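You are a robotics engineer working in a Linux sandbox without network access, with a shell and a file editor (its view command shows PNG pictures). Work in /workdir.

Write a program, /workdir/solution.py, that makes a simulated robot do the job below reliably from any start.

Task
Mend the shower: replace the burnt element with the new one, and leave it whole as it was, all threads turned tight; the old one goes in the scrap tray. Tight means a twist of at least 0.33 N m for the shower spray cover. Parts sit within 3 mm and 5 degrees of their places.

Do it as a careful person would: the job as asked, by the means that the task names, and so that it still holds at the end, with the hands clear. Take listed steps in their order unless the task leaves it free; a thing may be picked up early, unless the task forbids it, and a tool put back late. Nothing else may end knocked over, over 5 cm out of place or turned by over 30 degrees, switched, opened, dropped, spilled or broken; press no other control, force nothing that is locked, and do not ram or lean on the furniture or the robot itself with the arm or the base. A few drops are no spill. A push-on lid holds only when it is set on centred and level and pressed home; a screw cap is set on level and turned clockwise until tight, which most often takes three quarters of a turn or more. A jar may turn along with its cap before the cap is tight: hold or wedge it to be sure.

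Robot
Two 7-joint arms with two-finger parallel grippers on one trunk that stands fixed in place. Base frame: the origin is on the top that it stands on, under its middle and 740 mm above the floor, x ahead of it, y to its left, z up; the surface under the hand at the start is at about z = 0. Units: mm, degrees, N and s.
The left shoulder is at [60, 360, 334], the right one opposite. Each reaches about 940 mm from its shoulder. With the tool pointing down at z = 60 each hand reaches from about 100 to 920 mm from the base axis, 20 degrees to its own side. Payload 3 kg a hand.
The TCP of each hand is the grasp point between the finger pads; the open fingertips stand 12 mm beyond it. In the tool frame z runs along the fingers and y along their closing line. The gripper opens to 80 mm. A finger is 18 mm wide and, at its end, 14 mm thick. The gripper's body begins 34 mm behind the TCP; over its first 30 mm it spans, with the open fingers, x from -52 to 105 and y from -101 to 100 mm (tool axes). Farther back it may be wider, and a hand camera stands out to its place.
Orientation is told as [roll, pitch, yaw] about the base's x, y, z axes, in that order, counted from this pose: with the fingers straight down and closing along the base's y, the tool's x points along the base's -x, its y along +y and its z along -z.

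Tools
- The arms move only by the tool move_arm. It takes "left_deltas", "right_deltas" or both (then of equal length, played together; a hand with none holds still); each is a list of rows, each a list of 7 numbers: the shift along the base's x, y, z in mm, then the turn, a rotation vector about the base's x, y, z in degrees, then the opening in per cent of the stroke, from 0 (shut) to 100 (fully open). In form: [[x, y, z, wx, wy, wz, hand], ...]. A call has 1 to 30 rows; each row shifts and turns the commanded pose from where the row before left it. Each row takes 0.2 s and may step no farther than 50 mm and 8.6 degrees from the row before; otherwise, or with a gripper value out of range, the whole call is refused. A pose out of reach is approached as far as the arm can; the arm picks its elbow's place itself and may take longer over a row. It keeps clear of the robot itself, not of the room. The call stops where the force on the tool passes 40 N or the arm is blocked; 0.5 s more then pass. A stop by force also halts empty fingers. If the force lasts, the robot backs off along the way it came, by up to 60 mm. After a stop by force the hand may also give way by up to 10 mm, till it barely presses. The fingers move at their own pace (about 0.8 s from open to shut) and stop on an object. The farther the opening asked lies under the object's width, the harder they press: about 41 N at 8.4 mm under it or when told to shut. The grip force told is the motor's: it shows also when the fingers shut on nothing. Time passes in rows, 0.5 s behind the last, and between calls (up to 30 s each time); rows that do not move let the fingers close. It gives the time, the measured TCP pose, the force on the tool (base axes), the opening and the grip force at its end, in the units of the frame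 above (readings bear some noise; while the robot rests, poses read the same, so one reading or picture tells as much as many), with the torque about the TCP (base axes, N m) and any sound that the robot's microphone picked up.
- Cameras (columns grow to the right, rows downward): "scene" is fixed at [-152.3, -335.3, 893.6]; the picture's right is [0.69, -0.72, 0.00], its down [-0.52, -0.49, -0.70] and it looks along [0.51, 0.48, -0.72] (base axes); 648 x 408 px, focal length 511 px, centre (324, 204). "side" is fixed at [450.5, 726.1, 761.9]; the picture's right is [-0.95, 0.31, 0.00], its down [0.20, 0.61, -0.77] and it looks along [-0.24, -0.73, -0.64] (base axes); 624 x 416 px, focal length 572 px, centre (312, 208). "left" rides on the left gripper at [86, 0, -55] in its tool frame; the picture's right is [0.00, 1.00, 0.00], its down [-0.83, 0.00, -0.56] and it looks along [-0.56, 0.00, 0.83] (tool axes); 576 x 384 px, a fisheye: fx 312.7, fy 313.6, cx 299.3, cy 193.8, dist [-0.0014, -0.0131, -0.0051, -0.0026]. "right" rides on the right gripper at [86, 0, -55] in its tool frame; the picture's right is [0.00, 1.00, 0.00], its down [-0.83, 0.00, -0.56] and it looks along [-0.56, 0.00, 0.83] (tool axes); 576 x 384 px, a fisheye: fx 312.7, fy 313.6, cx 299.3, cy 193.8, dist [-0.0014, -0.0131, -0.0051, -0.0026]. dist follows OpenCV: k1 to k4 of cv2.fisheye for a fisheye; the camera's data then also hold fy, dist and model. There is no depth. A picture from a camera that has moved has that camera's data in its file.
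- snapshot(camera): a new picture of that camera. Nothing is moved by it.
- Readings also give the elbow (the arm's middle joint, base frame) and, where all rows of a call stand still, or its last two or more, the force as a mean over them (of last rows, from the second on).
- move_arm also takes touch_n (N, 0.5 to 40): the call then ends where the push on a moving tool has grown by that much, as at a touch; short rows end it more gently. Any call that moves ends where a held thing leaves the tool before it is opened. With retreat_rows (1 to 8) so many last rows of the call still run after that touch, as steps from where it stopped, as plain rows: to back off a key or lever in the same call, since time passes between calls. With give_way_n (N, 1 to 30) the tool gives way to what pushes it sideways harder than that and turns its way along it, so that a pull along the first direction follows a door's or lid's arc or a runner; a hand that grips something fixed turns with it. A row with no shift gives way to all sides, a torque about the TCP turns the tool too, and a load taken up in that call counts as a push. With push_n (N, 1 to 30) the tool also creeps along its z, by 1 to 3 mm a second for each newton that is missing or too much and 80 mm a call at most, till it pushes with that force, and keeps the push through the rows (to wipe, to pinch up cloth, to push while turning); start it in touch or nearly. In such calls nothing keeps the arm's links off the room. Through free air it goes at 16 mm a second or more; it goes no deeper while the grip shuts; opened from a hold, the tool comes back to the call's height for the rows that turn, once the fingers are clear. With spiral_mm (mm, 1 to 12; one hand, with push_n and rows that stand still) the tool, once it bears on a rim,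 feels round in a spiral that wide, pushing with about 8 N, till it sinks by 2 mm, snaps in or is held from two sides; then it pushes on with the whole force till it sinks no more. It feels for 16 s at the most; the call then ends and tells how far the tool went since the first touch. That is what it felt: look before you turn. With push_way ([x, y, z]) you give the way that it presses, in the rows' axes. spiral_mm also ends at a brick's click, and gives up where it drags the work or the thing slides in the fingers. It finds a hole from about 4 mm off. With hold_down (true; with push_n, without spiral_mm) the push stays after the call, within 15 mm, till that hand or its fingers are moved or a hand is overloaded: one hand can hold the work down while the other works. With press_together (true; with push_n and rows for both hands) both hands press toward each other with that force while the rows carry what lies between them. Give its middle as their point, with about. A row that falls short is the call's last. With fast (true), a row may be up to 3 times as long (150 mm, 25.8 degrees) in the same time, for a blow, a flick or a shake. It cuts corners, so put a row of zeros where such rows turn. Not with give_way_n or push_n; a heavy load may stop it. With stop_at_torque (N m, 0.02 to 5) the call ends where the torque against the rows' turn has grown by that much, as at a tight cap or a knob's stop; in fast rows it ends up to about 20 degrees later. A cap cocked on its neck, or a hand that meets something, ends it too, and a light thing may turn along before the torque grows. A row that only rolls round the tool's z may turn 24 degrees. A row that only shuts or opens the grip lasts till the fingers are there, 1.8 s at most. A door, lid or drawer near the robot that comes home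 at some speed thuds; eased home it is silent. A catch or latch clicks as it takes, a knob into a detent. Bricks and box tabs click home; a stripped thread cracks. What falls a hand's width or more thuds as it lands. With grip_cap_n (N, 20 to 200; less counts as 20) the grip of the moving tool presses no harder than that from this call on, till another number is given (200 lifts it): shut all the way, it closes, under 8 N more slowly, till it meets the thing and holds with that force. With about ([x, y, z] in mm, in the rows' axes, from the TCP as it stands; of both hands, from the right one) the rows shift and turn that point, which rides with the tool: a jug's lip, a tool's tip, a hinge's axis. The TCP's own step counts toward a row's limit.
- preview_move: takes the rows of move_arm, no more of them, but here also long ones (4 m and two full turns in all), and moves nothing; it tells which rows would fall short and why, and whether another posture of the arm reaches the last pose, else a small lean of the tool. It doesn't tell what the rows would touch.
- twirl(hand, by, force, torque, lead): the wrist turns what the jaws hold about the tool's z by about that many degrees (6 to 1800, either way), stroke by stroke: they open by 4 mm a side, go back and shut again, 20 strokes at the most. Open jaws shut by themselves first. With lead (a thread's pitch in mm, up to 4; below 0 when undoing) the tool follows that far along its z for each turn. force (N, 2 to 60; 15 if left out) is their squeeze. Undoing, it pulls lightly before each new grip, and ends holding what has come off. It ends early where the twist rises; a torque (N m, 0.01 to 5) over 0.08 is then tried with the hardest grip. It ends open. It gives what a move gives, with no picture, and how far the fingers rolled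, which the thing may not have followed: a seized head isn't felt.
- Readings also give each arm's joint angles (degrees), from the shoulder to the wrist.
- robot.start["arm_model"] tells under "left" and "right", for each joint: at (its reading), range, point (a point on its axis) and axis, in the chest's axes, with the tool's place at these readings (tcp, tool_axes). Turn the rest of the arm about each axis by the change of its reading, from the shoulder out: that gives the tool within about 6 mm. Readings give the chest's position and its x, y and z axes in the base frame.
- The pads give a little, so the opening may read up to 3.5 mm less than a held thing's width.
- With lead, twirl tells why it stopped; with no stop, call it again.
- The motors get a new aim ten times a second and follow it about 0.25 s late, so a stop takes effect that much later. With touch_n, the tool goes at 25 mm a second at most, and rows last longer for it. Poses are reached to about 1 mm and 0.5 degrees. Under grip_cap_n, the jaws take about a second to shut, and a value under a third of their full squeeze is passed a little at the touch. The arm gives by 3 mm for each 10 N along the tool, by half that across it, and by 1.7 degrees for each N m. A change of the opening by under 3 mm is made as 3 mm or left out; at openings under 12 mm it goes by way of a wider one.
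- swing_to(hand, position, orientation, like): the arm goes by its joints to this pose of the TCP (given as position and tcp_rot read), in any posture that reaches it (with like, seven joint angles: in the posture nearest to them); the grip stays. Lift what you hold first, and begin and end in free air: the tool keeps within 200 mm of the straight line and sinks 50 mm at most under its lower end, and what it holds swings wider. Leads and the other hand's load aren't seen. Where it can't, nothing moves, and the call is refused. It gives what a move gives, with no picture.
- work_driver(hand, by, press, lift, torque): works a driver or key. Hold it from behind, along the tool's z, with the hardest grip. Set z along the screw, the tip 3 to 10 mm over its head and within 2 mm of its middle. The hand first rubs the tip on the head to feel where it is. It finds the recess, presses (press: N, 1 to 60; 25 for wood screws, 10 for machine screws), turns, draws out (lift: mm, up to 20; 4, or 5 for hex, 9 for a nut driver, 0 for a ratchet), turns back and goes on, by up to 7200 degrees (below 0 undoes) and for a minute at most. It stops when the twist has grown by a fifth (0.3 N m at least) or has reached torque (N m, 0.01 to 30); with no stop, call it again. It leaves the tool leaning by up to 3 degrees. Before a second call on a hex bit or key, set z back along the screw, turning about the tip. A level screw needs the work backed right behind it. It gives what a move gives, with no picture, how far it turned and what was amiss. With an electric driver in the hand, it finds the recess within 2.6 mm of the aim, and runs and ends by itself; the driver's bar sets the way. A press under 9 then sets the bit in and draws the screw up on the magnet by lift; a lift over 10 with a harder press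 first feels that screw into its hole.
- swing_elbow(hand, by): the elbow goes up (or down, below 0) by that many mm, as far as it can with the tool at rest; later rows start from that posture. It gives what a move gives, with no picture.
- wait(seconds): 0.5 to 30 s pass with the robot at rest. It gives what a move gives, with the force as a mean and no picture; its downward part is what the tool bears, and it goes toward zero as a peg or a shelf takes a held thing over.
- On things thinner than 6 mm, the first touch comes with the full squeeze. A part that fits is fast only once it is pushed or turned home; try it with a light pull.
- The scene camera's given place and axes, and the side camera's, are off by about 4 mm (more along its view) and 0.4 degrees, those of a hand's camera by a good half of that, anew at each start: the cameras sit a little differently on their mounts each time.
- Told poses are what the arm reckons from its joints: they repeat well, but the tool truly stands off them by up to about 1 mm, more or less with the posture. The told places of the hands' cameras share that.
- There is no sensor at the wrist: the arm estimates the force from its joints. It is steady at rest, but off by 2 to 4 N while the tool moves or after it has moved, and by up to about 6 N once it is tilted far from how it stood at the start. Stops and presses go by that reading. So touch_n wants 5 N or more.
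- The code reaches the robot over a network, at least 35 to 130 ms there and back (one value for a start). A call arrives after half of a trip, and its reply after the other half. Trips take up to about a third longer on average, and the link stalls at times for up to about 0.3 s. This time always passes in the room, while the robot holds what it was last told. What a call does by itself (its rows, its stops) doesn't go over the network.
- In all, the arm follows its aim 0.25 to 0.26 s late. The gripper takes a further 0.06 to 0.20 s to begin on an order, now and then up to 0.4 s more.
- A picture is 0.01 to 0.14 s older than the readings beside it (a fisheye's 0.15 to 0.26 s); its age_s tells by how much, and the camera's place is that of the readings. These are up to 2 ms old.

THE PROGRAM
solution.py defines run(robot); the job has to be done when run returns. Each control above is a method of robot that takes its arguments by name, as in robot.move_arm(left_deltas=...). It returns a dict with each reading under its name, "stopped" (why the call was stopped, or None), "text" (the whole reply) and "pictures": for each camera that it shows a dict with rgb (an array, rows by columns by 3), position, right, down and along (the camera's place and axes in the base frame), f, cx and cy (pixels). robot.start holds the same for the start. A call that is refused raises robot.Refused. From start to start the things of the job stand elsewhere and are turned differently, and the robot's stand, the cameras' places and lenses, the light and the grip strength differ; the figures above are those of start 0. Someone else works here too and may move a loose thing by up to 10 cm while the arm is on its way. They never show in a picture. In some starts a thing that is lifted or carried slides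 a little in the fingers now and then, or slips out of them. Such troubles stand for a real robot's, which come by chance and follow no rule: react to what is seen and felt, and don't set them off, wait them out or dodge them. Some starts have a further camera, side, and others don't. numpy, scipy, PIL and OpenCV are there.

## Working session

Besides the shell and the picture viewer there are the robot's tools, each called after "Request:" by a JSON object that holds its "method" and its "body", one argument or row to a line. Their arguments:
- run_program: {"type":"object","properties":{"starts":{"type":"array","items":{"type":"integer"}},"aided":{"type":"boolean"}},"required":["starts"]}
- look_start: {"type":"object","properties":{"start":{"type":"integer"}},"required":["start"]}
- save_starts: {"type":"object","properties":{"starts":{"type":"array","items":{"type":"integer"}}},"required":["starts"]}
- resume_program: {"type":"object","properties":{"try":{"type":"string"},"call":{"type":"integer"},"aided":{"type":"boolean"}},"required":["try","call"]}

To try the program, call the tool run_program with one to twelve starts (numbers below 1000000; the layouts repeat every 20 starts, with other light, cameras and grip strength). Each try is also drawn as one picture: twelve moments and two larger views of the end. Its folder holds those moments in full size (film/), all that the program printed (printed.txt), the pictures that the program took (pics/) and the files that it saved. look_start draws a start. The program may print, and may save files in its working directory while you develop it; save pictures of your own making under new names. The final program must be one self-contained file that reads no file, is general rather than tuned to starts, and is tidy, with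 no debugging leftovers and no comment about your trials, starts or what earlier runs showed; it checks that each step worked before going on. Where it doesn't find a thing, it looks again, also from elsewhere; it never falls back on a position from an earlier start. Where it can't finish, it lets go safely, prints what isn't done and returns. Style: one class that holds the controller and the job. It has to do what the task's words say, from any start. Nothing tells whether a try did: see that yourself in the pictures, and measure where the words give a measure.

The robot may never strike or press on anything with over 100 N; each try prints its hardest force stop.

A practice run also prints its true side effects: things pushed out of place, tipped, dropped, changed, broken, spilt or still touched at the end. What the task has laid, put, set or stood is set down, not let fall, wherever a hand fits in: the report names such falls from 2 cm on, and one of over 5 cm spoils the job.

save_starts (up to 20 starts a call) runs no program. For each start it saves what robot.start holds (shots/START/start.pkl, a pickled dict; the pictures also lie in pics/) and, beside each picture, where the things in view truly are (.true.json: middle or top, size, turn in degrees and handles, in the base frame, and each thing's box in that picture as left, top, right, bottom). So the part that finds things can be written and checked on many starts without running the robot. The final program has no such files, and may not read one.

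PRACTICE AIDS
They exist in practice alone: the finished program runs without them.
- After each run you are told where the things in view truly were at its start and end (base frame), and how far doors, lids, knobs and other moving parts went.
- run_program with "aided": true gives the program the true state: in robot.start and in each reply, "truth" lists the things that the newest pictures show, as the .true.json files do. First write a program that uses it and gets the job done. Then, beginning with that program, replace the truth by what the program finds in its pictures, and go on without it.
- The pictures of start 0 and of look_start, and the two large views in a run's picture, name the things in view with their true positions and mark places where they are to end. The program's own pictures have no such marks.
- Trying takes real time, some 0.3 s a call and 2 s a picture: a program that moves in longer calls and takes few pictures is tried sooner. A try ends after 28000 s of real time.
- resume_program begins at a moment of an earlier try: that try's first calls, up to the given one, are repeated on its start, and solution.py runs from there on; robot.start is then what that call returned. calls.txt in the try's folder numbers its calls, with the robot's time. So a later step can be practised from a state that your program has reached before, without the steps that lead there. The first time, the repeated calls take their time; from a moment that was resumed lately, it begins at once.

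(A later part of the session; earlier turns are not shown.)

```bash
cd /workdir; cat src/e_job.py
```

```text
    # Getting to know the table

    def survey(self):
        """Look down with both hands till the shower is found; the arm farther from it becomes the fitter."""
        for x, y, z in ((220, 175, 440), (330, 260, 500), (200, 300, 480)):
            for hand in sorted(SIDE, key=lambda hand: SIDE[hand] * self.pose(hand)[0][1]):
                axes = pitched(0, 28)
                self.opening[hand] = 0
                self.travel(hand, (np.array([x, SIDE[hand] * y, z]) - axes @ CAMERA, axes))
            self.overview += [self.look(hand) for hand in SIDE]
            self.axis = find_shower(self.overview)
            if self.axis is not None:
                break
        else:
            raise RuntimeError("the shower was not found")
        self.helper, self.fitter = sorted(SIDE, key=lambda h: apart(self.axis, self.shoulder[h]) - 20 * SIDE[h])
        self.note_shower(PARTS["cover"]["top"], sure=False)

    def note_shower(self, top, sure=True):
        """Note how high the shower stands; a height that isn't sure is felt before it is relied on."""
        self.top = top if sure else None
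        shoulder = top - 17 if top > PARTS["cover"]["top"] - 5 else RIM_TOP
        self.solids.update(body=column(self.axis, 51, shoulder), stack=column(self.axis, 30, top))

    def doubt_shower(self):
        """Allow for a stray part that may have landed on the shower."""
        self.note_shower(180, sure=False)

    def note_surroundings(self):
        if leaflet := find_leaflet(self.overview):
            self.solids["leaflet"] = leaflet
        self.solids.update(find_cradle(self.overview, self.axis))
        views = self.unhidden(self.overview)
        self.note_tray(views)
        if rest := find_board(views, "wood", (25, 50), BOARD_TOP, [self.solids["plate"]]):
            self.solids.update(rest=block(*rest, (25, 50), BOARD_TOP), studs=block(*rest, (9, 42), BOARD_TOP + 7))
        for place in loose_things(views, "pale", 13, 14, count=1):
            self.note_place("new element", place)

    def note_tray(self, views):
        if tray := find_board(views, "red", (50, 60), 28):
            self.places["tray"], self.solids["tray"] = tray[0], block(*tray, (50, 60), 30, rounding=10, wall=4)
        return tray is not None

    def note_place(self, name, place):
        part = PARTS[name]
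        self.places[name] = place[:2]
        self.solids[name] = column(place, footprint(part), part["height"] if "rings" in part else 30)

    def calibrate(self, hand):
        """See the cover's holes from several sides: gives the camera's true mount and the shower's axis."""
        top = at(self.axis, PARTS["cover"]["top"])
        sightings = [(view, spray_holes(view, top)) for view in self.overview if view["hand"] == hand]
        close = 0
        for turned in (-110, 0, 110, 55, -55, -140, 140):
            yaw = self.easy_yaw(hand, top) + SIDE[hand] * turned
            for view in self.views_of(hand, top, 135, slant=30, yaws=[yaw]):
                sightings.append((view, spray_holes(view, top)))
                close += sightings[-1][1] is not None
            if close >= 3:
                error, axis, worst = fit_mount([pair for pair in sightings if pair[1] is not None], top[2])
                if worst < 6:
                    break
        else:
            raise RuntimeError("the cover's holes could not be measured")
        self.mount[hand], self.axis = self.mount[hand] + error, axis
        self.overview = [corrected(view, error) if view["hand"] == hand else view for view in self.overview]
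        self.note_shower(top[2], sure=False)

    def prepare(self):
        self.survey()
        self.note_surroundings()
        for hand in (self.helper, self.fitter):
            self.calibrate(hand)
        self.note_surroundings()
        excess = self.shower_top() - PARTS["cover"]["top"]
        if abs(excess) > 3:
            raise RuntimeError("the cover was not felt where it was seen")
        self.datum += excess
        self.note_shower(PARTS["cover"]["top"])

    # Finding loose things again, for they may have been moved

    def search_views(self, hand, name):
        """Views from over where a thing was last known to be, then from over the rest of the table."""
        near = [(at(self.places[name], 0), distance) for distance in (240, 330)] if name in self.places else []
        wide = [(at(self.axis + offset, 0), 400) for offset in ((-40, -170), (-40, 170), (130, -300), (130, 300))]
        for target, distance in near + wide:
            yield from self.unhidden(self.views_of(hand, target, distance), name)

    def guesses(self, hand, name, radius, height):
        if name in self.places:
            yield self.places[name]
        for view in self.search_views(hand, name):
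            yield from loose_things([view], PARTS[name]["look"], radius, height, hole=PARTS[name].get("hole", 0))

    def locate_part(self, name):
        """Where a round part stands on the table."""
        hand, part = self.fitter, PARTS[name]
        for guess in self.guesses(hand, name, part["rings"][-2][1], 0.7 * part["height"]):
            for view in self.unhidden(self.views_of(hand, at(guess, part["height"]), 150, slant=20), name):
                place = find_standing(view, part, guess)
                if name == "chamber" and (place is None or not wears_seal(view, at(place, 0))):
                    place = self.right_chamber(guess)
                if place is not None:
                    self.note_place(name, place)
                    return place
        self.doubt_shower()
        raise RuntimeError(f"the {name} was not found standing")

    def lying_at(self, place):
        """The middle of an element that lies at this place in plan, on whatever is there."""
        floors = [floor for name, floor in (("plate", BOARD_TOP), ("rest", BOARD_TOP), ("tray", TRAY_FLOOR))
                  if name in self.solids and covers(self.solids[name], at(place, 0), 8)]
        return at(place, max(floors, default=0) + ELEMENT_RADIUS)

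    def locate_element(self, hand, name):
        """The middle of an element's body and the way its pins point, seen from above and from the side."""
        look, boards = PARTS[name]["look"], [self.solids[board] for board in ("plate", "rest") if board in self.solids]
        for guess in self.guesses(hand, name, 13, 14):
            views = self.unhidden(self.views_of(hand, self.lying_at(guess), 200))
            if found := views and find_lying(views, look, self.lying_at(guess), boards, reach=100):
                if "tray" in self.places and apart(found[0], self.places["tray"]) < 180:
                    self.locate_tray(hand)
                sides = [bearing(found[1]) + 90, bearing(found[1]) - 90]
                views += self.unhidden(self.views_of(hand, found[0], 170, slant=25, yaws=sides))
                if (found := find_lying(views, look, self.lying_at(found[0]), boards)) and found[2] > 0.3:
                    self.note_place(name, found[0])
                    return found[:2]
        self.doubt_shower()
        raise RuntimeError(f"the {name} was not found")

    def locate_tray(self, hand):
        """Find the scrap tray; gives the view that shows it."""
        for view in self.search_views(hand, "tray"):
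            if self.note_tray([view]):
                return view
        raise RuntimeError("the scrap tray was not found")

    def free_places(self, near, size, *hands):
        """Places that are bare to this radius and within reach of these hands; roomy ones close to near come first."""
        grid = plan_grid(*WORK_AREA, 10)
        bare = ring_mean(in_any(self.overview, "table", raised(grid, 0)), 10, 0, size)[::2, ::2] > 0.93
        places = raised(grid[::2, ::2][bare], 1)
        places = places[(places[:, 0] > 100) & (abs(places[:, 1]) < 560)]
        wanted = {"new element": 185, "left": 230, "right": 230}
        crowding = [wanted.get(name, 135) - distance_to(solid, places) for name, solid in self.solids.items()]
        unhandy = np.max([abs(np.linalg.norm(places[:, :2] - self.shoulder[hand][:2], axis=1) - 540) - 130
                          for hand in hands], 0)
        costs = np.linalg.norm(places - at(near, 1), axis=1) + 4 * np.max(crowding, 0).clip(0) + 12 * unhandy.clip(0)
        return [places[i] for i in np.argsort(costs) if unhandy[i] < 70]

    # Working on the shower

    def grip_height(self, name, on_table=False):
        part = PARTS[name]
        return (part["height"] if on_table else part["top"] + self.datum) - part["depth"]

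    def hold_from_above(self, name):
        """Shut the fitter's jaws on the top of a part."""
        hand, part = self.fitter, PARTS[name]
        if not self.grip(hand, part["width"], part["grip"]):
            raise RuntimeError(f"the {name} was not gripped")
        length = part["height"] if "rings" in part else ELEMENT_BODY
        self.note_load(hand, name, (length / 2 - part["depth"]) * UP, UP)

    def over_shower(self, height, yaw=None, tip=UP):
        """Bring the fitter's tool onto the shower's axis, leant so that this point of it is on the axis too."""
        hand = self.fitter
        middle = self.easy_yaw(hand, self.axis)
        yaw = middle if yaw is None else middle + np.clip(wrap(yaw - middle), -ROLL_SPAN, ROLL_SPAN)
        self.travel(hand, (at(self.axis, height), attitude(yaw) @ turn(np.degrees(np.cross(unit(tip), UP)))))

    def feel_top(self, push=0):
        """Feel with the shut fingertips how high the shower stands, and press on it with this force."""
        hand, tool_over_top = self.fitter, FINGERTIP + self.datum
        expected = self.solids["stack"]["top"] + tool_over_top
        self.over_shower(expected + 16, self.yaw(hand))
        self.move(hand, opening=0, grip_cap_n=20)
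        self.settle(hand)
        touched = self.touch_down(hand, expected, SOCKET_TOP + tool_over_top)
        if touched is None:
            raise RuntimeError("the shower was not felt")
        if self.width(hand) > 10:
            self.let_go(hand, 80)
            self.doubt_shower()
            raise RuntimeError("a part had clung to the fingers")
        if push:
            self.press(hand, touched - 5, push)
            touched = self.pose(hand)[0][2]
        self.move(hand, at(self.axis, touched + 16))
        self.note_shower(touched - tool_over_top)

    def shower_top(self):
        if self.top is None:
            self.feel_top()
        return self.top

    def excess(self, name):
        """How far a part in the shower stands over its right height; None if it isn't in the shower."""
        part = PARTS[name]
        return self.shower_top() - part["top"] if self.shower_top() > (part["top"] + part["below"]) / 2 else None

    def reach_round(self, name, yaw=None):
        """Bring the open jaws down round the part on top of the shower."""
        hand, height = self.fitter, self.grip_height(name) + self.excess(name)
        self.opening[hand] = min(80, PARTS[name]["width"] + 26)
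        self.over_shower(height + 26, yaw)
        self.note_shower(self.top, sure=False)
        if not self.approach(hand, at(self.axis, height)):
            raise RuntimeError(f"something is in the way of the {name}")
        self.settle(hand)

    def lift_off(self, name):
        """Grip the part that the jaws are round and draw it straight up, clear of what stays in the shower."""
        hand, part = self.fitter, PARTS[name]
        self.hold_from_above(name)
        clear = at(self.axis, part["below"] + self.grip_height(name, on_table=True) + 16)
        if not any(self.move(hand, clear, step=6) for _ in range(3)):
            self.let_go(hand, 80)
            raise RuntimeError(f"the {name} does not come off")
        self.note_shower(part["below"])

    def lower_in(self, name, tip, offset=(0, 0)):
        """Lower the held part till it touches; gives how far it then stands over its seat."""
        hand, seat = self.fitter, self.grip_height(name) + PARTS[name].get("thread", 0)
        if self.approach(hand, at(self.axis + offset, seat + 11), step=5):
            self.settle(hand, tip)
        touched = self.touch_down(hand, seat + 1)
        if touched is None:
            raise RuntimeError(f"the {name} met nothing in the shower")
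        return touched - seat

    def press_home(self, name):
        """Push the held part into its snap fit; tells whether it was heard to snap."""
        _, snapped = self.press(self.fitter, self.grip_height(name) - 6, PARTS[name]["push"])
        self.relax(self.fitter)
        return snapped

    def leave_in_shower(self, name, excess):
        part = PARTS[name]
        self.note_shower(part["top"] + part.get("thread", 0) + excess, sure=False)
        self.let_go(self.fitter, part["width"] + 26)

    def sits(self, name, snapped=False):
        """Whether a part is in its place. If its snap wasn't heard, it is pressed with the fingertips first."""
        part, excess = PARTS[name], self.excess(name)
        if excess is not None and excess < 3.5 and "push" in part and not snapped:
            self.feel_top(part["push"])
            excess = self.excess(name)
        return excess is not None and excess < part.get("thread", 0) + 2

    # The round parts

    def park(self, name):
        """Stand the held part on a free place of the table."""
        hand, height = self.fitter, self.grip_height(name, on_table=True)
        places = self.free_places(self.shoulder[hand] + [430, SIDE[hand] * 120, 0], 80, hand)
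        poses = [(at(place, height), attitude(self.easy_yaw(hand, place))) for place in places]
        self.set_down(hand, list(itertools.compress(poses, self.clearance(hand, poses, 80) > 15)), 80)

    def take_off(self, name):
        if self.excess(name) is not None:
            if "thread" in PARTS[name]:
                self.unscrew_cover()
            else:
                self.reach_round(name)
            self.lift_off(name)
            self.park(name)
        self.locate_part(name)

    def part_grips(self, name, place):
        """Two grips of a standing part, crosswise if there is room; the second suits its way back to the shower."""
        hand, options = self.fitter, []
        best = self.easy_yaw(hand, self.axis) + self.turned.get(name, 0)
        for turned, across in itertools.product(range(-180, 180, 15), (90, -90, 55, -55, 0)):
            poses = [(place, attitude(best + turned + across)), (place, attitude(best + turned))]
            strain = max(self.strain(hand, *pose) for pose in poses)
            if strain < 1.5:
                room = self.clearance(hand, poses, 80, but=[name]).min()
                options.append((abs(turned) / 40 + (90 - abs(across)) / 8 + 2 * max(0, 10 - room) + strain, poses))
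        for _, (first, second) in sorted(options, key=lambda option: option[0])[:12]:
            if self.in_reach(hand, (place + 28 * UP, first[1]), first):
                return first, second
        raise RuntimeError(f"the {name} is out of reach")

    def pick_part(self, name):
< truncated lines 289-520 >
...rm(position - tried) < 12 and np.trace(axes.T @ turned) > 2.8
                      for tried, turned in self.fumbled)
        off_middle = 6 + (aside / 14) ** 2 if endways else (aside / 8) ** 2
        awkward = np.hypot(roll, pitch) / 8 + off_middle + (depth - margin) / 4 + 4 * strain ** 2
        cramped = lack(tips, 5) + 3 * lack(tips, 3) + 0.4 * lack(room, 16) + 3 * lack(room, 7) + 5 * lack(floor, 2)
        deeper = np.clip(depth - 8, 0, 3)  # a shallow grip is tried deeper than is sure to be free
        return dict(pose=(position + deeper * axes[:, 2], axes), depth=depth - deeper,
                    opening=2 * (half + margin), endways=endways,
                    cost=awkward + cramped + 1.6 * max(0, depth - 9) + 25 * skew ** 2 + 150 * skew ** 4 + 5 * fumbles,
                    room=min(tips + 5, floor + 8, room), strain=strain)

    def element_grips(self, hand, centre, axis, for_passing):
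        """Grips of a lying element, the best first; for passing, its pins point toward the hand's camera."""
        rate = functools.partial(self.rate_grip, hand, self.things_round(centre, 300), centre, axis)

        def cost(way):
            return rate(way)["cost"]

        if for_passing:
            ways = itertools.product([0], range(-30, 31, 10), (0, 15), [10.5], (4.5, 6.5), (9.5, 5))
        else:
            leans = range(-40, 41, 20)
            limits = (-360, 360), (-55, 55), (-45, 45), (-14, 14), (4.5, SHALLOWEST - 1), (4, 9.5)
            ways = [min(itertools.product([square + off], leans, leans, (-10, 0, 10), (8, 14), [5]), key=cost)
                    for square in (0, 90, 180, -90) for off in (-15, 0, 15)]
            for steps in ((10, 10, 10, 4, -2, 2), (-4, -4, -4, -2, -1, 1)):
                ways = [refine(cost, way, steps, limits) for way in ways]
        room, strain = (9, 1) if for_passing else (3, 2.6)
        return [grip for grip in sorted(map(rate, ways), key=lambda grip: grip["cost"])
                if grip["room"] > room and grip["strain"] < strain]

    def pins_in_place(self, hand, centre, axis):
        """Whether the hand's camera shows the pins of an element that is taken to lie so, pointing toward it."""
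        view, across = self.look(hand), self.pose(hand)[1][:, 1]
        axes = np.column_stack([across, np.cross(axis, across), axis])
        found = find_pins(view, centre + PINS_OUT * axis, axes)
        return found is not None and np.linalg.norm(found[0]) < 4.5

    def pick_element(self, hand, name, centre, axis, for_passing):
        """Pick up a lying element; tells whether there was a grip for it."""
        for grip in self.element_grips(hand, centre, axis, for_passing)[:20]:
            position, axes = grip["pose"]
            above = position - 28 * axes[:, 2], axes
            if self.in_reach(hand, above, grip["pose"], above, (above[0] + 60 * UP, axes)):
                break
        else:
            return False
        self.opening[hand] = grip["opening"]
        self.fumbled.append(grip["pose"])
        self.travel(hand, above)
        self.settle(hand)
        if self.approach(hand, position):
            self.settle(hand)
        elif for_passing or grip["depth"] + (position - self.pose(hand)[0]) @ axes[:, 2] > SHALLOWEST + 1:
            raise RuntimeError(f"something is in the way of the {name}")
        position, (width, slack) = self.aim[hand][0], (44, 6) if grip["endways"] else (20, 3.5)
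        if for_passing and not self.pins_in_place(hand, centre, axis) or not self.grip(hand, width, 30, slack):
            raise RuntimeError(f"the {name} is no longer where it was seen")
        centre, axis = axes.T @ (centre - position), axes.T @ axis
        if not grip["endways"]:
            centre, axis = centre * [1, 0, 1], unit(axis * [1, 0, 1])
        self.note_load(hand, name, centre, axis)
        self.back_off(hand, 28, step=8)
        self.fumbled.clear()
        return True

    def lay_down(self, hand, places, floor=0):
        """Lay the held element on one of these places, as level as may be; a new one, ready to be picked up."""
        load, points = self.load[hand], self.carried(hand)
        opening, poses, regrips, costs = load["width"] + 20, [], [], []
        for (rank, place), yaw, pitch in itertools.product(enumerate(places), range(0, 360, 20), range(-39, 40, 13)):
            axes = pitched(yaw, pitch)
            axis = axes @ load["axis"]
            poses.append((at(place - axes @ load["centre"], floor - (points @ axes[2]).min()), axes))
            regrips.append((at(place + 10 * axis, 16), attitude(bearing(axis) + 180)))
            costs.append(rank / 10 + 3 * self.strain(hand, *poses[-1]) ** 2 + 16 * abs(axis[2]) + abs(pitch) / 100)
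        room = self.clearance(hand, poses, opening)
        costs = costs + lack(room, 20) / 2 + 3 * lack(room, 8)
        if load["name"] == "new element":
            room = gaps(self.things(), BODY_POINTS, regrips)
            strains = np.array([self.strain(self.helper, *pose) for pose in regrips])
            costs += 20 * strains ** 2 + lack(room, 60) / 10 + lack(room, 30)
        self.set_down(hand, [poses[i] for i in np.argsort(costs)], opening)

    def put_down(self, hand):
        """Put what the hand holds where it can stay."""
        name = self.load[hand]["name"]
        if "pitch" in self.load[hand]:
            self.set_toppled_down()
        elif "rings" in PARTS[name]:
            self.park(name)
        elif name == "burnt element":
            self.locate_tray(hand)
            self.lay_down(hand, [at(self.places["tray"], 0)], TRAY_FLOOR)
        else:
            self.lay_down(hand, self.free_places(self.pose(hand)[0], 50, hand, self.helper)[:72:3])

    def pick_anyhow(self, name, lying, preferred):
        """Have the preferred hand pick up an element, or the other if its grip is far better; gives that hand."""
        costs = {hand: min([np.inf] + [grip["cost"] for grip in self.element_grips(hand, *lying, False)])
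                 for hand in SIDE}
        for hand in sorted(SIDE, key=lambda hand: costs[hand] - 5 * (hand == preferred)):
            if self.pick_element(hand, name, *self.locate_element(hand, name), False):
                return hand
        raise RuntimeError(f"there is no grip for the {name} where it lies")

    def pick_for_passing(self, name):
        """Have the helper pick up an element; one that lies awkwardly is laid elsewhere first."""
        for _ in range(3):
            lying = self.locate_element(self.helper, name)
            if self.pick_element(self.helper, name, *lying, True):
                return
            self.put_down(self.pick_anyhow(name, lying, self.helper))
        raise RuntimeError(f"the {name} could not be laid ready for passing")

    # The burnt element

    def scrapped(self):
        """Whether something as large as an element is seen in the red tray."""
        view = self.locate_tray(self.fitter)
        grid = raised(plan_grid(self.places["tray"], (80, 80), 2), TRAY_FLOOR + ELEMENT_RADIUS)
        other = sample(view, "seen", grid) * (1 - sample(view, "red", grid))
        return ring_mean(other, 2, 0, 8)[covers(self.solids["tray"], grid, 10)].max() > 0.7

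    def scrap_old_element(self):
        name = "burnt element"
        if self.excess(name) is not None:
            self.reach_round(name)
            self.lift_off(name)
            self.put_down(self.fitter)
        elif self.retries > 3 and self.scrapped():
            return
        else:
            self.put_down(self.pick_anyhow(name, self.locate_element(self.fitter, name), self.fitter))
        if not self.scrapped():
            raise RuntimeError("the burnt element is not in the tray")

    # The new element

    def socket_yaw(self):
        """The direction of the line through the empty socket's two holes."""
        hand, socket = self.fitter, at(self.axis, SOCKET_TOP)
        for turned in (0, 80, -80):
            for view in self.views_of(hand, socket, 130, slant=20, yaws=[self.easy_yaw(hand, socket) + turned]):
                found = find_pair(view, -view["light"], socket, np.eye(3), 4)
                if found and np.linalg.norm(found[0]) < 2.5:
                    return found[1]
        raise RuntimeError("the socket's holes were not found")

    def pass_element(self):
        """The fitter takes the new element from the helper by its head, crosswise to the helper's jaws."""
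        helper, fitter, load = self.helper, self.fitter, self.load[self.helper]
        taking = attitude(0, (SIDE[helper] * 80, 0, 0))
        pins, jaws, tool_y = taking[:, 2], SIDE[helper] * heading(0), heading(90)
        giving = np.column_stack([pins, jaws, np.cross(pins, jaws)])
        giving = giving @ np.column_stack([load["axis"], tool_y, np.cross(load["axis"], tool_y)]).T
        to_head, options = (ELEMENT["depth"] - ELEMENT_BODY / 2) * pins, []
        for x, aside, z in itertools.product((420, 380, 340), (140, 80, 20), (220, 260, 300)):
            centre = np.array([x, SIDE[helper] * aside, z], float)
            pose = centre - giving @ load["centre"], giving
            rolled = [(centre + to_head, taking @ turn(roll * UP)) for roll in range(0, 360, 45)]
            if min(self.clearance(helper, [pose]).min(), self.clearance(fitter, rolled).min()) > 30:
                folded = lack(np.linalg.norm(self.wrist(fitter, *rolled[0])[0]), 390)
                options.append((z + 2 * folded + 2 * max(0, 140 - apart(centre, self.axis)), pose))
        position, _ = self.go_to_first(helper, [pose for _, pose in sorted(options, key=lambda option: option[0])])
        centre = position + giving @ load["centre"]
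        self.settle(helper)
        self.opening[fitter] = 44
        self.travel(fitter, (centre + to_head - 90 * pins, taking))
        self.move(fitter, centre + to_head - 30 * pins)
        if not self.pins_in_place(helper, centre, pins):
            raise RuntimeError("the new element has slid in the fingers")
        if not self.approach(fitter, centre + to_head):
            raise RuntimeError("the new element could not be passed over")
        self.settle(fitter)
        self.hold_from_above("new element")
        self.let_go(helper, 80)
        self.back_off(helper, 30)
        self.shift(helper, 20 * pins)

    def measure_pins(self):
        """Roll the element before the helper's camera: gives its pins' middle and direction in the fitter's frame."""
        fitter, (position, start) = self.fitter, self.aim[self.fitter]
        middle = (self.load[fitter]["centre"][2] + PINS_OUT) * UP
        rows, places, directions = [], [], []
        for roll in (0, 80, -80, -40, 40):
            if len(places) < 3:
                self.move(fitter, position, start @ turn(SIDE[fitter] * roll * UP))
                view = self.look(self.helper)
                tool, axes = self.pose(fitter)
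                if found := find_pins(view, tool + axes @ middle, axes):
                    rows.append(np.hstack([np.eye(2), (axes.T @ start)[:2, :2]]))
                    places.append(found[0])
                    directions.append(found[1])
        if not places:
            raise RuntimeError("the new element's pins were not seen")
        offset = np.linalg.lstsq(np.vstack(rows), np.concatenate(places), rcond=None)[0][:2]
        return middle + at(offset, 0), directions[0] + wrap(np.array(directions) - directions[0], 180).mean()

    def plug_in_element(self):
        hand, name = self.fitter, "new element"
        if self.sits(name):
            return
        if self.excess(name) is not None:
            self.reach_round(name)
            self.lift_off(name)
            self.put_down(hand)
        holes = self.socket_yaw()
        self.pick_for_passing(name)
        self.pass_element()
        tip, direction = self.measure_pins()
        self.back_off(self.helper, 60)
        self.stand_by(self.helper)
        middle = self.easy_yaw(hand, self.axis)
        self.over_shower(self.grip_height(name) + 22, middle + wrap(holes + direction - middle, 180), tip)
        for offset in [(0, 0), *(1.6 * heading(angle)[:2] for angle in range(0, 360, 60)), (0, 0)]:
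            excess = self.lower_in(name, tip, offset)
            if excess < 4.3:
                break
        snapped = self.press_home(name)
        if snapped or excess < 4.3:
            self.leave_in_shower(name, 0)
        if self.load[hand] or not self.sits(name, snapped):
            raise RuntimeError("the new element did not go into its socket")

    # The job

    def withdraw(self):
        """Take both hands clear, putting down what they hold."""
        for hand in sorted(SIDE, key=lambda hand: self.load[hand] is not None):
            if not self.load[hand]:
                self.let_go(hand, self.width(hand) + 22)
            if np.linalg.norm(self.pose(hand)[0] - self.pose(OTHER[hand])[0]) < 150:
                self.back_off(hand, 110, step=12)
            elif self.pose(hand)[0][2] < 170:
                self.back_off(hand, 28, step=12)
            if self.load[hand]:
                self.put_down(hand)
            self.stand_by(hand)

    def let_down(self):
        """The last resort: set each load down right where it is."""
        for hand in SIDE:
            if self.load[hand]:
                self.touch_down(hand, self.carried(hand)[:, 2].max())
                self.let_go(hand, self.width(hand) + 12)
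                self.back_off(hand, 70, step=12)

    def attempt(self, step, tries):
        """Do a step, starting afresh from empty hands after a setback; tells whether it got done."""
        for self.retries in range(tries):
            try:
                if self.retries:
                    self.withdraw()
                step()
                return True
            except (RuntimeError, ValueError, self.robot.Refused) as setback:
                print(f"Setback: {setback}")
        return False

    def mend(self):
        steps = {
            "find the shower": self.prepare,
            "take off the cover": lambda: self.take_off("cover"),
            "take off the strainer": lambda: self.take_off("strainer"),
            "take off the chamber with its seal": lambda: self.take_off("chamber"),
            "lay the burnt element in the scrap tray": self.scrap_old_element,
            "plug in the new element": self.plug_in_element,
            "put back the chamber": lambda: self.put_back("chamber"),
            "have the seal on the chamber": self.fit_seal,
            "put back the strainer": lambda: self.put_back("strainer"),
            "screw on the cover": self.screw_on_cover,
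        }
        undone = list(itertools.dropwhile(lambda what: self.attempt(steps[what], 9), steps))
        if not self.attempt(self.withdraw, 3):
            self.attempt(self.let_down, 1)
            undone.append("take the hands clear")
        print(f"Not done: {'; '.join(undone)}." if undone else "The shower is mended.")


def run(robot):
    ShowerRepair(robot).mend()
```

```bash
cd /workdir; sed -n 286,522p src/e_job.py
```

```text
        raise RuntimeError(f"the {name} is out of reach")

    def pick_part(self, name):
        """Take a part from the table; the jaws first close loosely on it at right angles, to centre it."""
        hand, part = self.fitter, PARTS[name]
        self.opening[hand] = 80
        place = at(self.locate_part(name), self.grip_height(name, on_table=True))
        first, second = self.part_grips(name, place)
        outline = BARE_CHAMBER if name == "chamber" and "seal" in self.places else part
        self.travel(hand, (place + 28 * UP, first[1]))
        self.solids.pop(name)
        for pose in (first, second):
            self.travel(hand, (self.aim[hand][0], pose[1]))
            if not self.approach(hand, place):
                raise RuntimeError(f"something is in the way of the {name}")
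            self.settle(hand)
            seen = find_standing(self.look(hand), outline, place, least=0.07)
            if seen is None or apart(seen, place) > 7 + 4 * self.retries:
                raise RuntimeError(f"the {name} is no longer where it was seen")
            if pose is first:
                self.move(hand, opening=part["width"] + 1.2, rest=2, grip_cap_n=20)
                self.let_go(hand, 80)
                self.back_off(hand, 6)
        self.hold_from_above(name)

    def put_back(self, name):
        hand, part, snapped = self.fitter, PARTS[name], False
        length = self.grip_height(name, on_table=True)
        for _ in range(5):
            if self.sits(name, snapped):
                return
            if self.excess(name) is None:
                self.pick_part(name)
                self.over_shower(part["below"] + length + 10, self.load[hand]["yaw"])
            else:
                off_middle = wrap(self.yaw(hand) - self.easy_yaw(hand, self.axis))
                self.reach_round(name, self.yaw(hand) - np.copysign(90, off_middle))
                self.hold_from_above(name)
            excess = self.lower_in(name, length * UP)
            snapped = "push" in part and excess < 4 and self.press_home(name)
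            self.leave_in_shower(name, 0 if snapped else excess)
        raise RuntimeError(f"the {name} does not go into its place")

    # A chamber that has fallen, and its seal

    def right_chamber(self, near):
        """Where a chamber without its seal stands, or None if it isn't near. A toppled one is turned toward upright."""
        hand, views = self.fitter, []
        for turned in (-60, 60):
            views += self.views_of(hand, at(near, 27), 170, slant=30, yaws=[self.easy_yaw(hand, near) + turned])
        if not (found := views and find_toppled(views, near)):
            return None
        self.note_place("chamber", found[0])
        self.places.setdefault("seal", found[0][:2])
        if found[1][2] < -0.9:
            return found[0][:2]
        self.pick_toppled(*found)
        self.set_toppled_down()
        raise RuntimeError("the chamber had toppled")

    def toppled_grips(self, centre, axis):
        """Grips of the toppled chamber, each with the pitch to set it down at; those that tip it up come first."""
        hand, upturned, options = self.fitter, axis[2] > 0.7, []
        for turned, pitch in itertools.product(range(0, 360, 30 if upturned else 90), (TIPPING, -19, 0, 19, 38)):
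            axes = pitched(bearing(axis) + turned, pitch)
            out, back = (22, 3) if upturned else (0, 18) if turned % 180 else (-14, 4)
            poses = [(centre + out * axis - (back + more) * axes[:, 2], axes) for more in (45, 0)]
            room, strain = self.clearance(hand, poses, 74, but=["chamber"]).min(), self.strain(hand, *poses[1])
            tips = pitch == TIPPING and (upturned or turned == 0)
            if room > 2:
                cost = 2 * strain ** 2 + lack(room, 10) + abs(pitch) / 40 - 5 * tips
                options.append((cost, poses, pitch + 90 * tips))
        return [option[1:] for option in sorted(options, key=lambda option: option[0])]

    def pick_toppled(self, centre, axis):
        hand = self.fitter
        for (above, (position, axes)), pitch in self.toppled_grips(centre, axis):
            if self.in_reach(hand, above, (position, axes)):
                break
        else:
            raise RuntimeError("there is no grip for the chamber where it lies")
        self.opening[hand] = 74
        self.travel(hand, above)
        self.settle(hand)
        if not (self.approach(hand, position) and self.grip(hand, 50, 25, slack=10)):
            raise RuntimeError("the toppled chamber was not gripped")
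        self.note_load(hand, "chamber", axes.T @ (centre - position), axes.T @ axis)
        self.load[hand]["pitch"] = pitch
        self.shift(hand, 30 * UP, step=8)

    def set_toppled_down(self):
        """Set the chamber down at the pitch meant; if it isn't upright then, ready to be tipped up."""
        hand, load, poses, regrips, costs = self.fitter, self.load[self.fitter], [], [], []
        places = self.free_places(self.pose(hand)[0], 80, hand)[:240:4]
        for (rank, place), yaw in itertools.product(enumerate(places), range(0, 360, 20)):
            axes = pitched(yaw, load["pitch"])
            axis = axes @ load["axis"]
            poses.append((at(place - axes @ load["centre"], -(load["points"] @ axes[2]).min()), axes))
            regrips.append(poses[-1] if axis[2] < -0.7 else (at(place, 32), pitched(bearing(axis), TIPPING)))
            costs.append(rank / 40 + 3 * sum(self.strain(hand, *pose) ** 2 for pose in (poses[-1], regrips[-1])))
        room = np.minimum(self.clearance(hand, poses, 80), gaps(self.things(), BODY_POINTS, regrips) - 25)
        self.set_down(hand, [poses[i] for i in np.argsort(costs + lack(room, 12))], 80)

    def pick_seal(self):
        """Take the seal from the table by its wall, so that it stays round."""
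        hand, part = self.fitter, PARTS["seal"]
        place = at(self.locate_part("seal"), self.grip_height("seal", on_table=True))
        out = part["rings"][0][1] - part["width"] / 2
        poses = [(place + side * out * heading(yaw + 90), attitude(yaw))
                 for yaw in range(0, 360, 15) for side in SIDE.values()]
        costs = lack(self.clearance(hand, poses, 22, but=["seal"]), 14) + [self.strain(hand, *pose) for pose in poses]
        self.opening[hand] = 22
        above, _ = self.go_to_first(hand, [(poses[i][0] + 28 * UP, poses[i][1]) for i in np.argsort(costs)])
        self.settle(hand)
        gripped = self.approach(hand, above - 28 * UP) and self.grip(hand, part["width"], part["grip"], slack=2)
        if not gripped or (seen := find_standing(self.look(hand), part, place)) is None:
            raise RuntimeError("the seal was not gripped")
        position, axes = self.pose(hand)
        self.note_load(hand, "seal", axes.T @ (at(seen, part["height"] / 2) - position), UP)

    def seal_sits(self):
        """Stroke down the chamber's neck, twice crosswise; tells whether the fingertips end on a seal that is flat."""
        hand, flat = self.fitter, PARTS["seal"]["top"] + self.datum + FINGERTIP
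        self.opening[hand] = PARTS["chamber"]["width"] + 5.5
        for turned in (-45, 45):
            self.over_shower(flat + 40, self.easy_yaw(hand, self.axis) + turned)
            self.settle(hand)
            touched = self.touch_down(hand, flat)
        return touched is not None and abs(touched - flat) < 2

    def fit_seal(self):
        """A seal that has come off is set over the chamber's neck till the inner finger touches, and let slide."""
        if "seal" not in self.places or self.seal_sits():
            return
        hand, height = self.fitter, PARTS["chamber"]["top"] + self.datum + FINGERTIP
        self.pick_seal()
        axes, centre = attitude(self.easy_yaw(hand, self.axis)), self.load[hand]["centre"]
        self.travel(hand, (at(at(self.axis, 0) - axes @ centre, height + 9), axes))
        self.settle(hand, centre)
        self.touch_down(hand, height)
        self.let_go(hand, 16)
        self.back_off(hand, 16)
        if not self.seal_sits():
            raise RuntimeError("the seal is not on the chamber")

    # The cover's thread

    def roll_room(self, way):
        """How far the fitter's wrist can turn anticlockwise (1) or clockwise (-1)."""
        return SIDE[self.fitter] * (ROLL_MIDDLE - self.last_joint(self.fitter)) + way * ROLL_SPAN

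    def wind_back(self, way, rise):
        """Open the jaws and set them for a stroke round the cover, which stands this far up its thread."""
        hand = self.fitter
        position = at(self.axis, self.grip_height("cover") + np.clip(rise, 0, PARTS["cover"]["thread"]))
        self.let_go(hand, 76)
        self.aim[hand] = self.pose(hand)
        self.move(hand, position, attitude(self.yaw(hand)), grip_cap_n=200)
        self.roll(hand, self.roll_room(-way))
        self.settle(hand)

    def stroke(self, way, rise, strength, most=np.inf):
        """Turn the cover up (1) or down (-1) its thread, by this many mm at the most; gives its new rise."""
        hand = self.fitter
        self.wind_back(way, rise)
        if not self.grip(hand, PARTS["cover"]["width"], strength):
            raise RuntimeError("the cover was not gripped")
        by = way * min(abs(self.roll_room(way)), 360 * most / PITCH)
        guard = dict(stop_at_torque=0.9) if way < 0 else {}
        return rise + PITCH * self.roll(hand, by, PITCH * by / 360, **guard) / 360

    def unscrew_cover(self):
        """Turn the cover till it follows a light pull."""
        hand, part, rise = self.fitter, PARTS["cover"], self.excess("cover")
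        self.reach_round("cover")
        self.note_shower(part["top"] + part["thread"], sure=False)
        for _ in range(9):
            rise = self.stroke(1, rise, part["grip"] + 3 * self.retries)
            if rise > part["thread"] - 0.6:
                height = self.pose(hand)[0][2]
                self.shift(hand, 5 * UP, rest=1)
                if self.pose(hand)[0][2] > height + 3:
                    return
                self.relax(hand)
        raise RuntimeError("the cover does not come off its thread")

    def tighten(self, rise):
        """Turn the cover on till its twist has been felt; tells whether it was."""
        hand = self.fitter
        for _ in range(3):
            self.wind_back(-1, rise)
            self.reading = self.robot.twirl(hand=hand, by=540, force=25, lead=PITCH, torque=TIGHT)
            self.aim[hand], rise = self.pose(hand), 0
            if any(words in str(self.reading["stopped"]) for words in ("torque asked for", "too hard")):
                return True
        return False

    def screw_on_cover(self):
        hand, part = self.fitter, PARTS["cover"]
        self.put_back("cover")
        rise = self.excess("cover")
        self.reach_round("cover")
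        for _ in range(6):
            if rise > 1.8:
                rise = self.stroke(-1, rise, 25, most=rise - 1.3)
        tight = self.tighten(rise)
        self.let_go(hand, 80)
        self.note_shower(part["top"] + 1, sure=False)
        home = self.shower_top() < part["top"] + 1.3
        if not home and self.retries < 2:
            self.unscrew_cover()
            self.lift_off("cover")
        if not (tight and home):
            raise RuntimeError("the cover is not screwed home")

    # Elements that lie on the table

    def rate_grip(self, hand, solids, centre, axis, way):
        """One way to grip a lying element, with the room that it leaves and what it costs."""
        spin, roll, pitch, aside, depth, margin = way
        normal = unit(UP - axis[2] * axis)
        square = np.column_stack([axis, np.cross(-normal, axis), -normal])
        axes = square @ Rotation.from_euler("XYZ", (roll, -pitch, spin), degrees=True).as_matrix()
        sine = min(1, abs(axis @ axes[:, 1]))
        cosine, endways = np.sqrt(1 - sine ** 2), sine > 0.75
        half = PINS_OUT * sine + 9 * cosine if endways else (ELEMENT_RADIUS + 9 * sine) / cosine
        skew = 1.5 * cosine if endways else sine
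        offset = PIN_LENGTH / 2 * axis + aside / 3 * square[:, 1] if endways else aside * axis
        position = centre + offset - depth * axes[:, 2]
        fingers = np.concatenate([finger_points(2 * (half + margin)), finger_points(2 * half)])
        poses = [(position - back * axes[:, 2], axes) for back in (0, 12, 25)]
        tips, floor = gaps(solids, fingers, poses).min(), position[2] + (fingers @ axes[2]).min()
        room = min(gaps(solids, BODY_POINTS, poses).min(), position[2] + (BODY_POINTS @ axes[2]).min())
        strain = self.strain(hand, position, axes)
        fumbles = sum(np.linalg.norm(position - tried) < 12 and np.trace(axes.T @ turned) > 2.8
                      for tried, turned in self.fumbled)
        off_middle = 6 + (aside / 14) ** 2 if endways else (aside / 8) ** 2
```

```bash
cd /workdir; cat src/d_control.py
```

```text
class ShowerRepair:
    """The controller of both arms, what is known of the table, and the job."""

    def __init__(self, robot):
        self.robot = robot
        self.reading = robot.start
        chest = np.array(robot.start["chest position"], float)
        self.shoulder = {hand: chest + robot.start["arm_model"][hand]["point"][1] for hand in SIDE}
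        self.aim = {hand: self.pose(hand) for hand in SIDE}
        self.opening = dict.fromkeys(SIDE, 80)
        self.load = dict.fromkeys(SIDE)
        self.tint = {}
        self.mount = {hand: np.zeros(6) for hand in SIDE}
        self.solids = {hand: column(self.shoulder[hand] - [15, 0, 0], 100, 400) for hand in SIDE}
        self.solids["trunk"] = column(chest, 50, 900)
        self.overview = []
        self.fitter = self.helper = None
        self.axis = self.top = None
        self.datum = 0
        self.places, self.turned = {}, {}
        self.fumbled = []
        self.retries = 0

    # Readings

    def pose(self, hand):
        rotation = Rotation.from_euler("xyz", self.reading[f"{hand}_tcp_rot"], degrees=True)
        return np.array(self.reading[f"{hand}_position"], float), rotation.as_matrix() @ DOWN

    def yaw(self, hand):
        return yaw_and_lean(self.pose(hand)[1])[0]

    def force(self, hand):
        return np.array(self.reading.get(f"{hand}_mean force", self.reading[f"{hand}_wrist_force"]), float)

    def width(self, hand):
        return self.reading[f"{hand}_gripper_width"]

    def last_joint(self, hand):
        return self.reading[f"{hand}_joint angles"][6]

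    def elbow_bend(self, hand):
        return self.reading[f"{hand}_joint angles"][3]

    def look(self, hand):
        self.move(hand)
        picture = self.robot.snapshot(camera=hand)["pictures"][hand]
        if hand not in self.tint:
            self.tint[hand] = [np.median(tint[60:300, 40:-40]) for tint in tints(picture["rgb"])[1:]]
        view = dict(origin=np.array(picture["position"], float), dist=picture["dist"], hand=hand,
                    axes=np.array([picture[way] for way in ("right", "down", "along")], float),
                    focal=np.array([picture["f"], picture["fy"]]),
                    centre=np.array([picture["cx"], picture["cy"]]) - 0.5,
                    **materials(picture["rgb"], self.tint[hand]))
        view = corrected(view, self.mount[hand])
        view["seen"] = past_the_hand(view, *self.pose(hand), self.width(hand))
        return view

    def unhidden(self, views, but=None):
        """The views less what the tall or pale things of the scene may fill."""
        return [without(view, self.things((but, "plate", "rest", "studs", "tray", *ELEMENTS))) for view in views]

    # What an arm can reach, and what it would touch

    def wrist(self, hand, position, axes):
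        """The wrist's place and bearing from the shoulder, and the last joint's angle with the elbow up."""
        flange = position - 207 * axes[:, 2] - self.shoulder[hand]
        outward = heading(bearing(flange))
        place = flange - 88 * unit(outward - (outward @ axes[:, 2]) * axes[:, 2])
        roll = SIDE[hand] * (yaw_and_lean(axes)[0] - bearing(flange))
        return place, bearing(flange), ROLL_MIDDLE + wrap(roll - ROLL_MIDDLE)

    def easy_yaw(self, hand, position):
        """The yaw that leaves the last joint in the middle of its range."""
        return bearing(at(position, 0) - self.shoulder[hand]) + SIDE[hand] * ROLL_MIDDLE

    def strain(self, hand, position, axes):
        """Under 1 where the arm takes a pose with its elbow up and can rise from it; the less, the easier."""
        place, _, roll = self.wrist(hand, position, axes)
        reach, risen = np.linalg.norm(place), np.linalg.norm(at(place, max(0, place[2])))
        folded = max((300 - reach) / 65, (252 - risen) / 20)
        return max(folded, (reach - 600) / 90, (abs(roll - ROLL_MIDDLE) - 90) / 60, 0)

    def things(self, but=()):
        return [solid for name, solid in self.solids.items() if name not in but]

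    def things_round(self, centre, reach):
        """What stands close to an element; the tray counts as a pit if the element lies in it, else as filled."""
        solids = self.things(but=("tray", *ELEMENTS))
        if tray := self.solids.get("tray"):
            pit = dict(tray, half=tray["half"] + 30, rounding=tray["rounding"] + 30, wall=tray["wall"] + 30)
            solids.append(pit if covers(tray, centre) else dict(tray, wall=np.inf))
        return [solid for solid in solids if distance_to(solid, centre) < reach]

    def carried(self, hand, width=None):
        """Points on the fingers and on their load, in the tool's frame."""
        fingers = finger_points(self.width(hand) if width is None else width)
        return np.concatenate([fingers, self.load[hand]["points"]]) if self.load[hand] else fingers

    def clearance(self, hand, poses, width=None, but=()):
        """For each pose, the room round the hand and its load, and the room under its body."""
        floor = [position[2] + (BODY_POINTS @ axes[2]).min() for position, axes in poses]
        points = np.concatenate([self.carried(hand, width), BODY_POINTS])
        return np.minimum(gaps(self.things(but), points, poses), floor)

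    def waypoints(self, hand, start, goal, step=45, inward=0):
        """Poses from start to goal on an arc round the shoulder, turning the way that the last joint allows."""
        (yaw, lean), (goal_yaw, goal_lean) = yaw_and_lean(start[1]), yaw_and_lean(goal[1])
        spin, shoulder = wrap(goal_yaw - yaw), self.shoulder[hand]
        if abs(spin) > 5:
            (_, way, roll), (_, goal_way, goal_roll) = self.wrist(hand, *start), self.wrist(hand, *goal)
            roll += 360 * round((self.last_joint(hand) - roll) / 360)
            spin += 360 * round((SIDE[hand] * (goal_roll - roll) + wrap(goal_way - way) - spin) / 360)
        first, last = (np.array([apart(p, shoulder), bearing(p - shoulder), p[2]]) for p in (start[0], goal[0]))
        length = np.linalg.norm(abs(last - first) * [1, np.radians(max(first[0], last[0])), 1] + [np.pi * inward, 0, 0])
        count = max(1, int(np.ceil(max(length / step, (abs(spin) + np.linalg.norm(goal_lean - lean)) / 8))))
        poses = []
        for share in np.linspace(0, 1, count + 1):
            radius, angle, height = first + share * (last - first) - [inward * np.sin(np.pi * share), 0, 0]
            poses.append((at(shoulder + radius * heading(angle), height),
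                          attitude(yaw + share * spin, lean + share * (goal_lean - lean))))
        return poses

    def rows(self, hand, poses):
        opening = float(self.opening[hand]) / 0.8
        return [[*(p1 - p0).tolist(), *Rotation.from_matrix(r1 @ r0.T).as_rotvec(degrees=True).tolist(), opening]
                for (p0, r0), (p1, r1) in zip(poses, poses[1:])]

    def route(self, hand, goal):
        """The poses between a straight rise and a straight fall to goal; a load goes round tall things if it can."""
        detours = [self.arc(hand, goal, inward) for inward in (50, 100, 150) if self.load[hand]]
        easy = [poses for poses in detours if max(self.strain(hand, *pose) for pose in poses) < 0.8]
        return min([self.arc(hand, goal, 0), *easy], key=lambda poses: max(p[2] for p, _ in poses) + 4 * len(poses))

    def arc(self, hand, goal, inward):
        """An arc to goal, drawn in by this much half way, that leads over all things but no higher."""
        start = self.pose(hand)
        positions, axes = zip(*self.waypoints(hand, start, goal, STRIDE, inward))
        lowest = LOOSE_TOP + self.carried(hand)[:, 2].max() if apart(start[0], goal[0]) > 30 else 0
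        heights = np.maximum(np.array(positions)[:, 2], lowest)
        for _ in range(22):
            poses = [(at(position, height), turned) for position, height, turned in zip(positions, heights, axes)]
            tight = self.clearance(hand, poses, but=(*SIDE, "trunk")) < 14
            if not tight.any():
                break
            heights += 15 * tight
        needed = np.where(heights > np.array(positions)[:, 2], heights, 0)
        heights = np.maximum(heights, ndimage.maximum_filter1d(needed, 3))
        heights = np.minimum(np.maximum.accumulate(heights), np.maximum.accumulate(heights[::-1])[::-1])
        index = np.arange(len(heights))
        heights = (heights - STRIDE * np.abs(index[:, None] - index)).max(1)
        return [(at(position, height), turned) for position, height, turned in zip(positions, heights, axes)]

    def in_reach(self, hand, goal, *further):
        across = self.route(hand, goal)
        across = [across[i] for i in np.linspace(0, len(across) - 1, min(len(across), 22)).round().astype(int)]
        rows = self.rows(hand, [self.pose(hand), *across, goal, *further])
        try:
            return "every row is in reach" in self.robot.preview_move(**{f"{hand}_deltas": rows})["text"]
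        except self.robot.Refused:
            return False

    # Moving

    def play(self, hand, poses, **options):
        """Take the aim through these poses; tells whether the move ran to its end."""
        for first in range(0, len(poses) - 1, 30):
            stretch = poses[first:first + 31]
            self.reading = self.robot.move_arm(**{f"{hand}_deltas": self.rows(hand, stretch)}, **options)
            ended = not self.reading["stopped"] and "out of reach" not in self.reading["text"]
            self.aim[hand] = stretch[-1] if ended else self.pose(hand)
            self.check_loads()
            if not ended:
                return False
        return True

    def move(self, hand, position=None, axes=None, opening=None, step=45, rest=0, **options):
        start = self.aim[hand]
        goal = start[0] if position is None else position, start[1] if axes is None else axes
        self.opening[hand] = self.opening[hand] if opening is None else opening
        return self.play(hand, self.waypoints(hand, start, goal, step) + [goal] * rest, **options)

    def shift(self, hand, by, **options):
        return self.move(hand, self.aim[hand][0] + by, **options)

    def back_off(self, hand, by, **options):
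        return self.shift(hand, -by * self.aim[hand][1][:, 2], **options)

    def roll(self, hand, by, rise=0, **options):
        """Turn the tool about the vertical; gives how far it turned."""
        (position, axes), before = self.aim[hand], self.last_joint(hand)
        shares = np.linspace(0, 1, int(abs(by) / 22) + 2)
        poses = [(position + share * rise * UP, turn(share * by * UP) @ axes) for share in shares]
        return by if self.play(hand, poses, **options) else SIDE[hand] * (self.last_joint(hand) - before)

    def settle(self, hand, tip=(0, 0, 0)):
        """In free air, take out what a point of the tool stands off its aim."""
        goal = self.aim[hand]
        for _ in range(3):
            position, axes = self.pose(hand)
            miss = goal[0] - position + (goal[1] - axes) @ tip
            if np.linalg.norm(miss * [1, 1, 0.5]) < 0.5:
                break
            self.shift(hand, 0.7 * miss)
        self.aim[hand] = goal

    def raise_elbow(self, hand):
        """Swing the elbow back over the line from shoulder to wrist, from which it strays as the arm moves."""
        aside = heading(self.wrist(hand, *self.pose(hand))[1] + 90)
        if abs((self.reading[f"{hand}_elbow"] - self.shoulder[hand]) @ aside) > 60:
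            self.reading = self.robot.swing_elbow(hand=hand, by=400)
            self.check_loads()

    def unfold(self, hand):
        """Move an arm that is folded shut away from its shoulder; tells whether that has opened the elbow."""
        bend, (position, axes) = self.elbow_bend(hand), self.pose(hand)
        if bend > 168:
            outward = self.wrist(hand, position, axes)[1]
            poses = [(position + 30 * heading(outward + aside), axes) for aside in (0, 30, -30, 60, -60)]
            self.move(hand, *poses[np.argmax(self.clearance(hand, poses).clip(max=20))], step=6, touch_n=9)
        return self.elbow_bend(hand) < bend - 2

    def travel(self, hand, goal):
        self.raise_elbow(hand)
        start, across = self.pose(hand), self.route(hand, goal)
        self.aim[hand] = start
        stretches = [across[first:first + 15] for first in range(0, len(across) - 1, 14)]
        for leg in (self.waypoints(hand, start, across[0]), *stretches, self.waypoints(hand, across[-1], goal)):
            if np.allclose(leg[0][0], leg[-1][0], atol=0.3) and np.allclose(leg[0][1], leg[-1][1], atol=0.004):
                continue
            if not self.play(hand, leg):
                raise RuntimeError(f"the {hand} hand was stopped on its way")
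            self.raise_elbow(hand)
        self.aim[hand] = goal

    def go_to_first(self, hand, goals, needed=True):
        """Travel to the first of these poses that is in reach; gives that pose."""
        self.raise_elbow(hand)
        for goal in goals[:30]:
            if self.in_reach(hand, goal):
                self.travel(hand, goal)
                return goal
        if self.unfold(hand):
            return self.go_to_first(hand, goals, needed)
        if needed:
            raise RuntimeError(f"the {hand} hand can't get where it is needed")
        return None

    def stand_by(self, hand):
        """Wait high up on the hand's own side; a hand that is hemmed in by the other arm edges away first."""
        place, position = self.shoulder[hand] + [370, SIDE[hand] * 230, 60], self.pose(hand)[0]
        poses = [(place + rise * UP, attitude(SIDE[hand] * yaw)) for yaw in (-10, 50, -70) for rise in (0, -120)]
        if apart(place, position) > 20 and not self.go_to_first(hand, poses, needed=False):
            self.shift(hand, 40 * heading(bearing(position - self.shoulder[OTHER[hand]])), touch_n=9)
            self.go_to_first(hand, poses)

    def views_of(self, hand, target, distance, slant=0, yaws=None):
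        """A view of target from about that far and that many degrees off the vertical, facing one of these ways.

        It comes in a list, which is empty if the hand can't get there. The other hand makes way.
        """
        self.stand_by(OTHER[hand])
        yaws = [self.yaw(hand)] if yaws is None else yaws
        poses, costs = [], []
        for farther, turned, off in itertools.product((1, 1.15, 1.35, 1.6, 2), range(-180, 180, 20), (12, 22, 0)):
            yaw, pitch = yaws[0] + turned, CAMERA_SLANT - slant - off
            axes = pitched(yaw, pitch)
            position = target + farther * distance * slanted(yaw + 180, 90 - slant) - axes @ CAMERA
            strain = self.strain(hand, position, axes)
            if strain < 1:
                poses.append((position, axes))
                costs.append(2 * farther + np.abs(wrap(yaw - np.array(yaws))).min() / 60 + abs(off - 12) / 25 + strain)
        clear = self.clearance(hand, poses) > 18 if poses else []
        there = self.go_to_first(hand, [poses[i] for i in np.argsort(costs) if clear[i]], needed=False)
        return [self.look(hand)] if there else []

    # Gripping and pressing

    def grip(self, hand, width, strength, slack=3.5):
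        """Shut the jaws; tells whether they hold something of this width."""
        self.move(hand, opening=0, rest=2, grip_cap_n=strength)
        return abs(self.width(hand) - width) < slack

    def note_load(self, hand, name, centre, axis):
        """Note how a part lies in the tool's frame, and the yaw at which it would be turned as at the start."""
        part = PARTS[name]
        if "rings" in part:
            points = cylinder(centre, axis, footprint(part), part["height"])
        else:
            points = element_points(centre, axis)
        self.solids.pop(name, None)
        self.load[hand] = dict(name=name, centre=centre, axis=axis, points=points, width=self.width(hand),
                               yaw=self.yaw(hand) - self.turned.get(name, 0))

    def let_go(self, hand, opening):
        """Open the jaws, by a little first so that they take nothing along."""
        if load := self.load[hand]:
            self.turned[load["name"]] = self.yaw(hand) - load["yaw"]
        self.load[hand] = None
        for width in (self.width(hand) + 5, opening):
            self.move(hand, opening=min(width, opening, 80), rest=1)

    def check_loads(self):
        for hand, load in self.load.items():
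            if load and abs(self.width(hand) - load["width"]) > 4:
                self.load[hand] = None
                self.places[load["name"]] = self.pose(hand)[0][:2]
                if apart(self.pose(hand)[0], self.axis) < 100:
                    self.doubt_shower()
                raise RuntimeError(f"the {load['name']} slipped out of the {hand} hand")

    def approach(self, hand, position, step=4):
        """Go on slowly, ready to stop at a touch; tells whether the way was free."""
        return any(self.move(hand, position, step=step, touch_n=9) for _ in range(2))

    def press(self, hand, lowest, limit):
        """Go down in small steps, yielding sideways, to this push or to a snap; gives the push and if it snapped."""
        self.move(hand, rest=2)
        idle, push = self.force(hand), np.zeros(3)
        while push[2] < limit and self.pose(hand)[0][2] > lowest and self.aim[hand][0][2] > lowest - 15:
            ended = self.shift(hand, at(0.15 * push[:2] * (push[2] > 3), -1.5), rest=2)
            push = self.force(hand) - idle
            snapped = "snap" in str(self.reading.get("heard"))
            if snapped or not ended:
                return limit, snapped
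        return push[2], False

    def relax(self, hand):
        """Take the push off by aiming at where the hand is."""
        self.move(hand, self.pose(hand)[0])

    def touch_down(self, hand, *heights):
        """Lower the tool to a light touch that is expected at one of these heights; gives its height, or None."""
        for height in heights:
            if self.aim[hand][0][2] > height + 4:
                self.approach(hand, at(self.aim[hand][0], height + 3), step=3)
            if self.press(hand, height - 6, 4.5)[0] >= 4.5:
                touched = self.pose(hand)[0][2]
                self.relax(hand)
                return touched
        return None

    def set_down(self, hand, poses, opening):
        """At the first of these poses that is in reach, lower the load till it touches, and let go."""
        load = self.load[hand]
        above, axes = self.go_to_first(hand, [(position + 25 * UP, axes) for position, axes in poses])
        height = above[2] - 25
        touched = self.touch_down(hand, height, height - 8)
        place = self.pose(hand)[0] + axes @ load["centre"]
        if touched is None or touched > height + 15:
            self.solids[f"obstacle {len(self.solids)}"] = column(place, 30, 30)
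            raise RuntimeError(f"the {load['name']} did not meet the place meant for it")
        self.let_go(hand, opening)
        self.note_place(load["name"], place)
        self.back_off(hand, 30, step=10)
```

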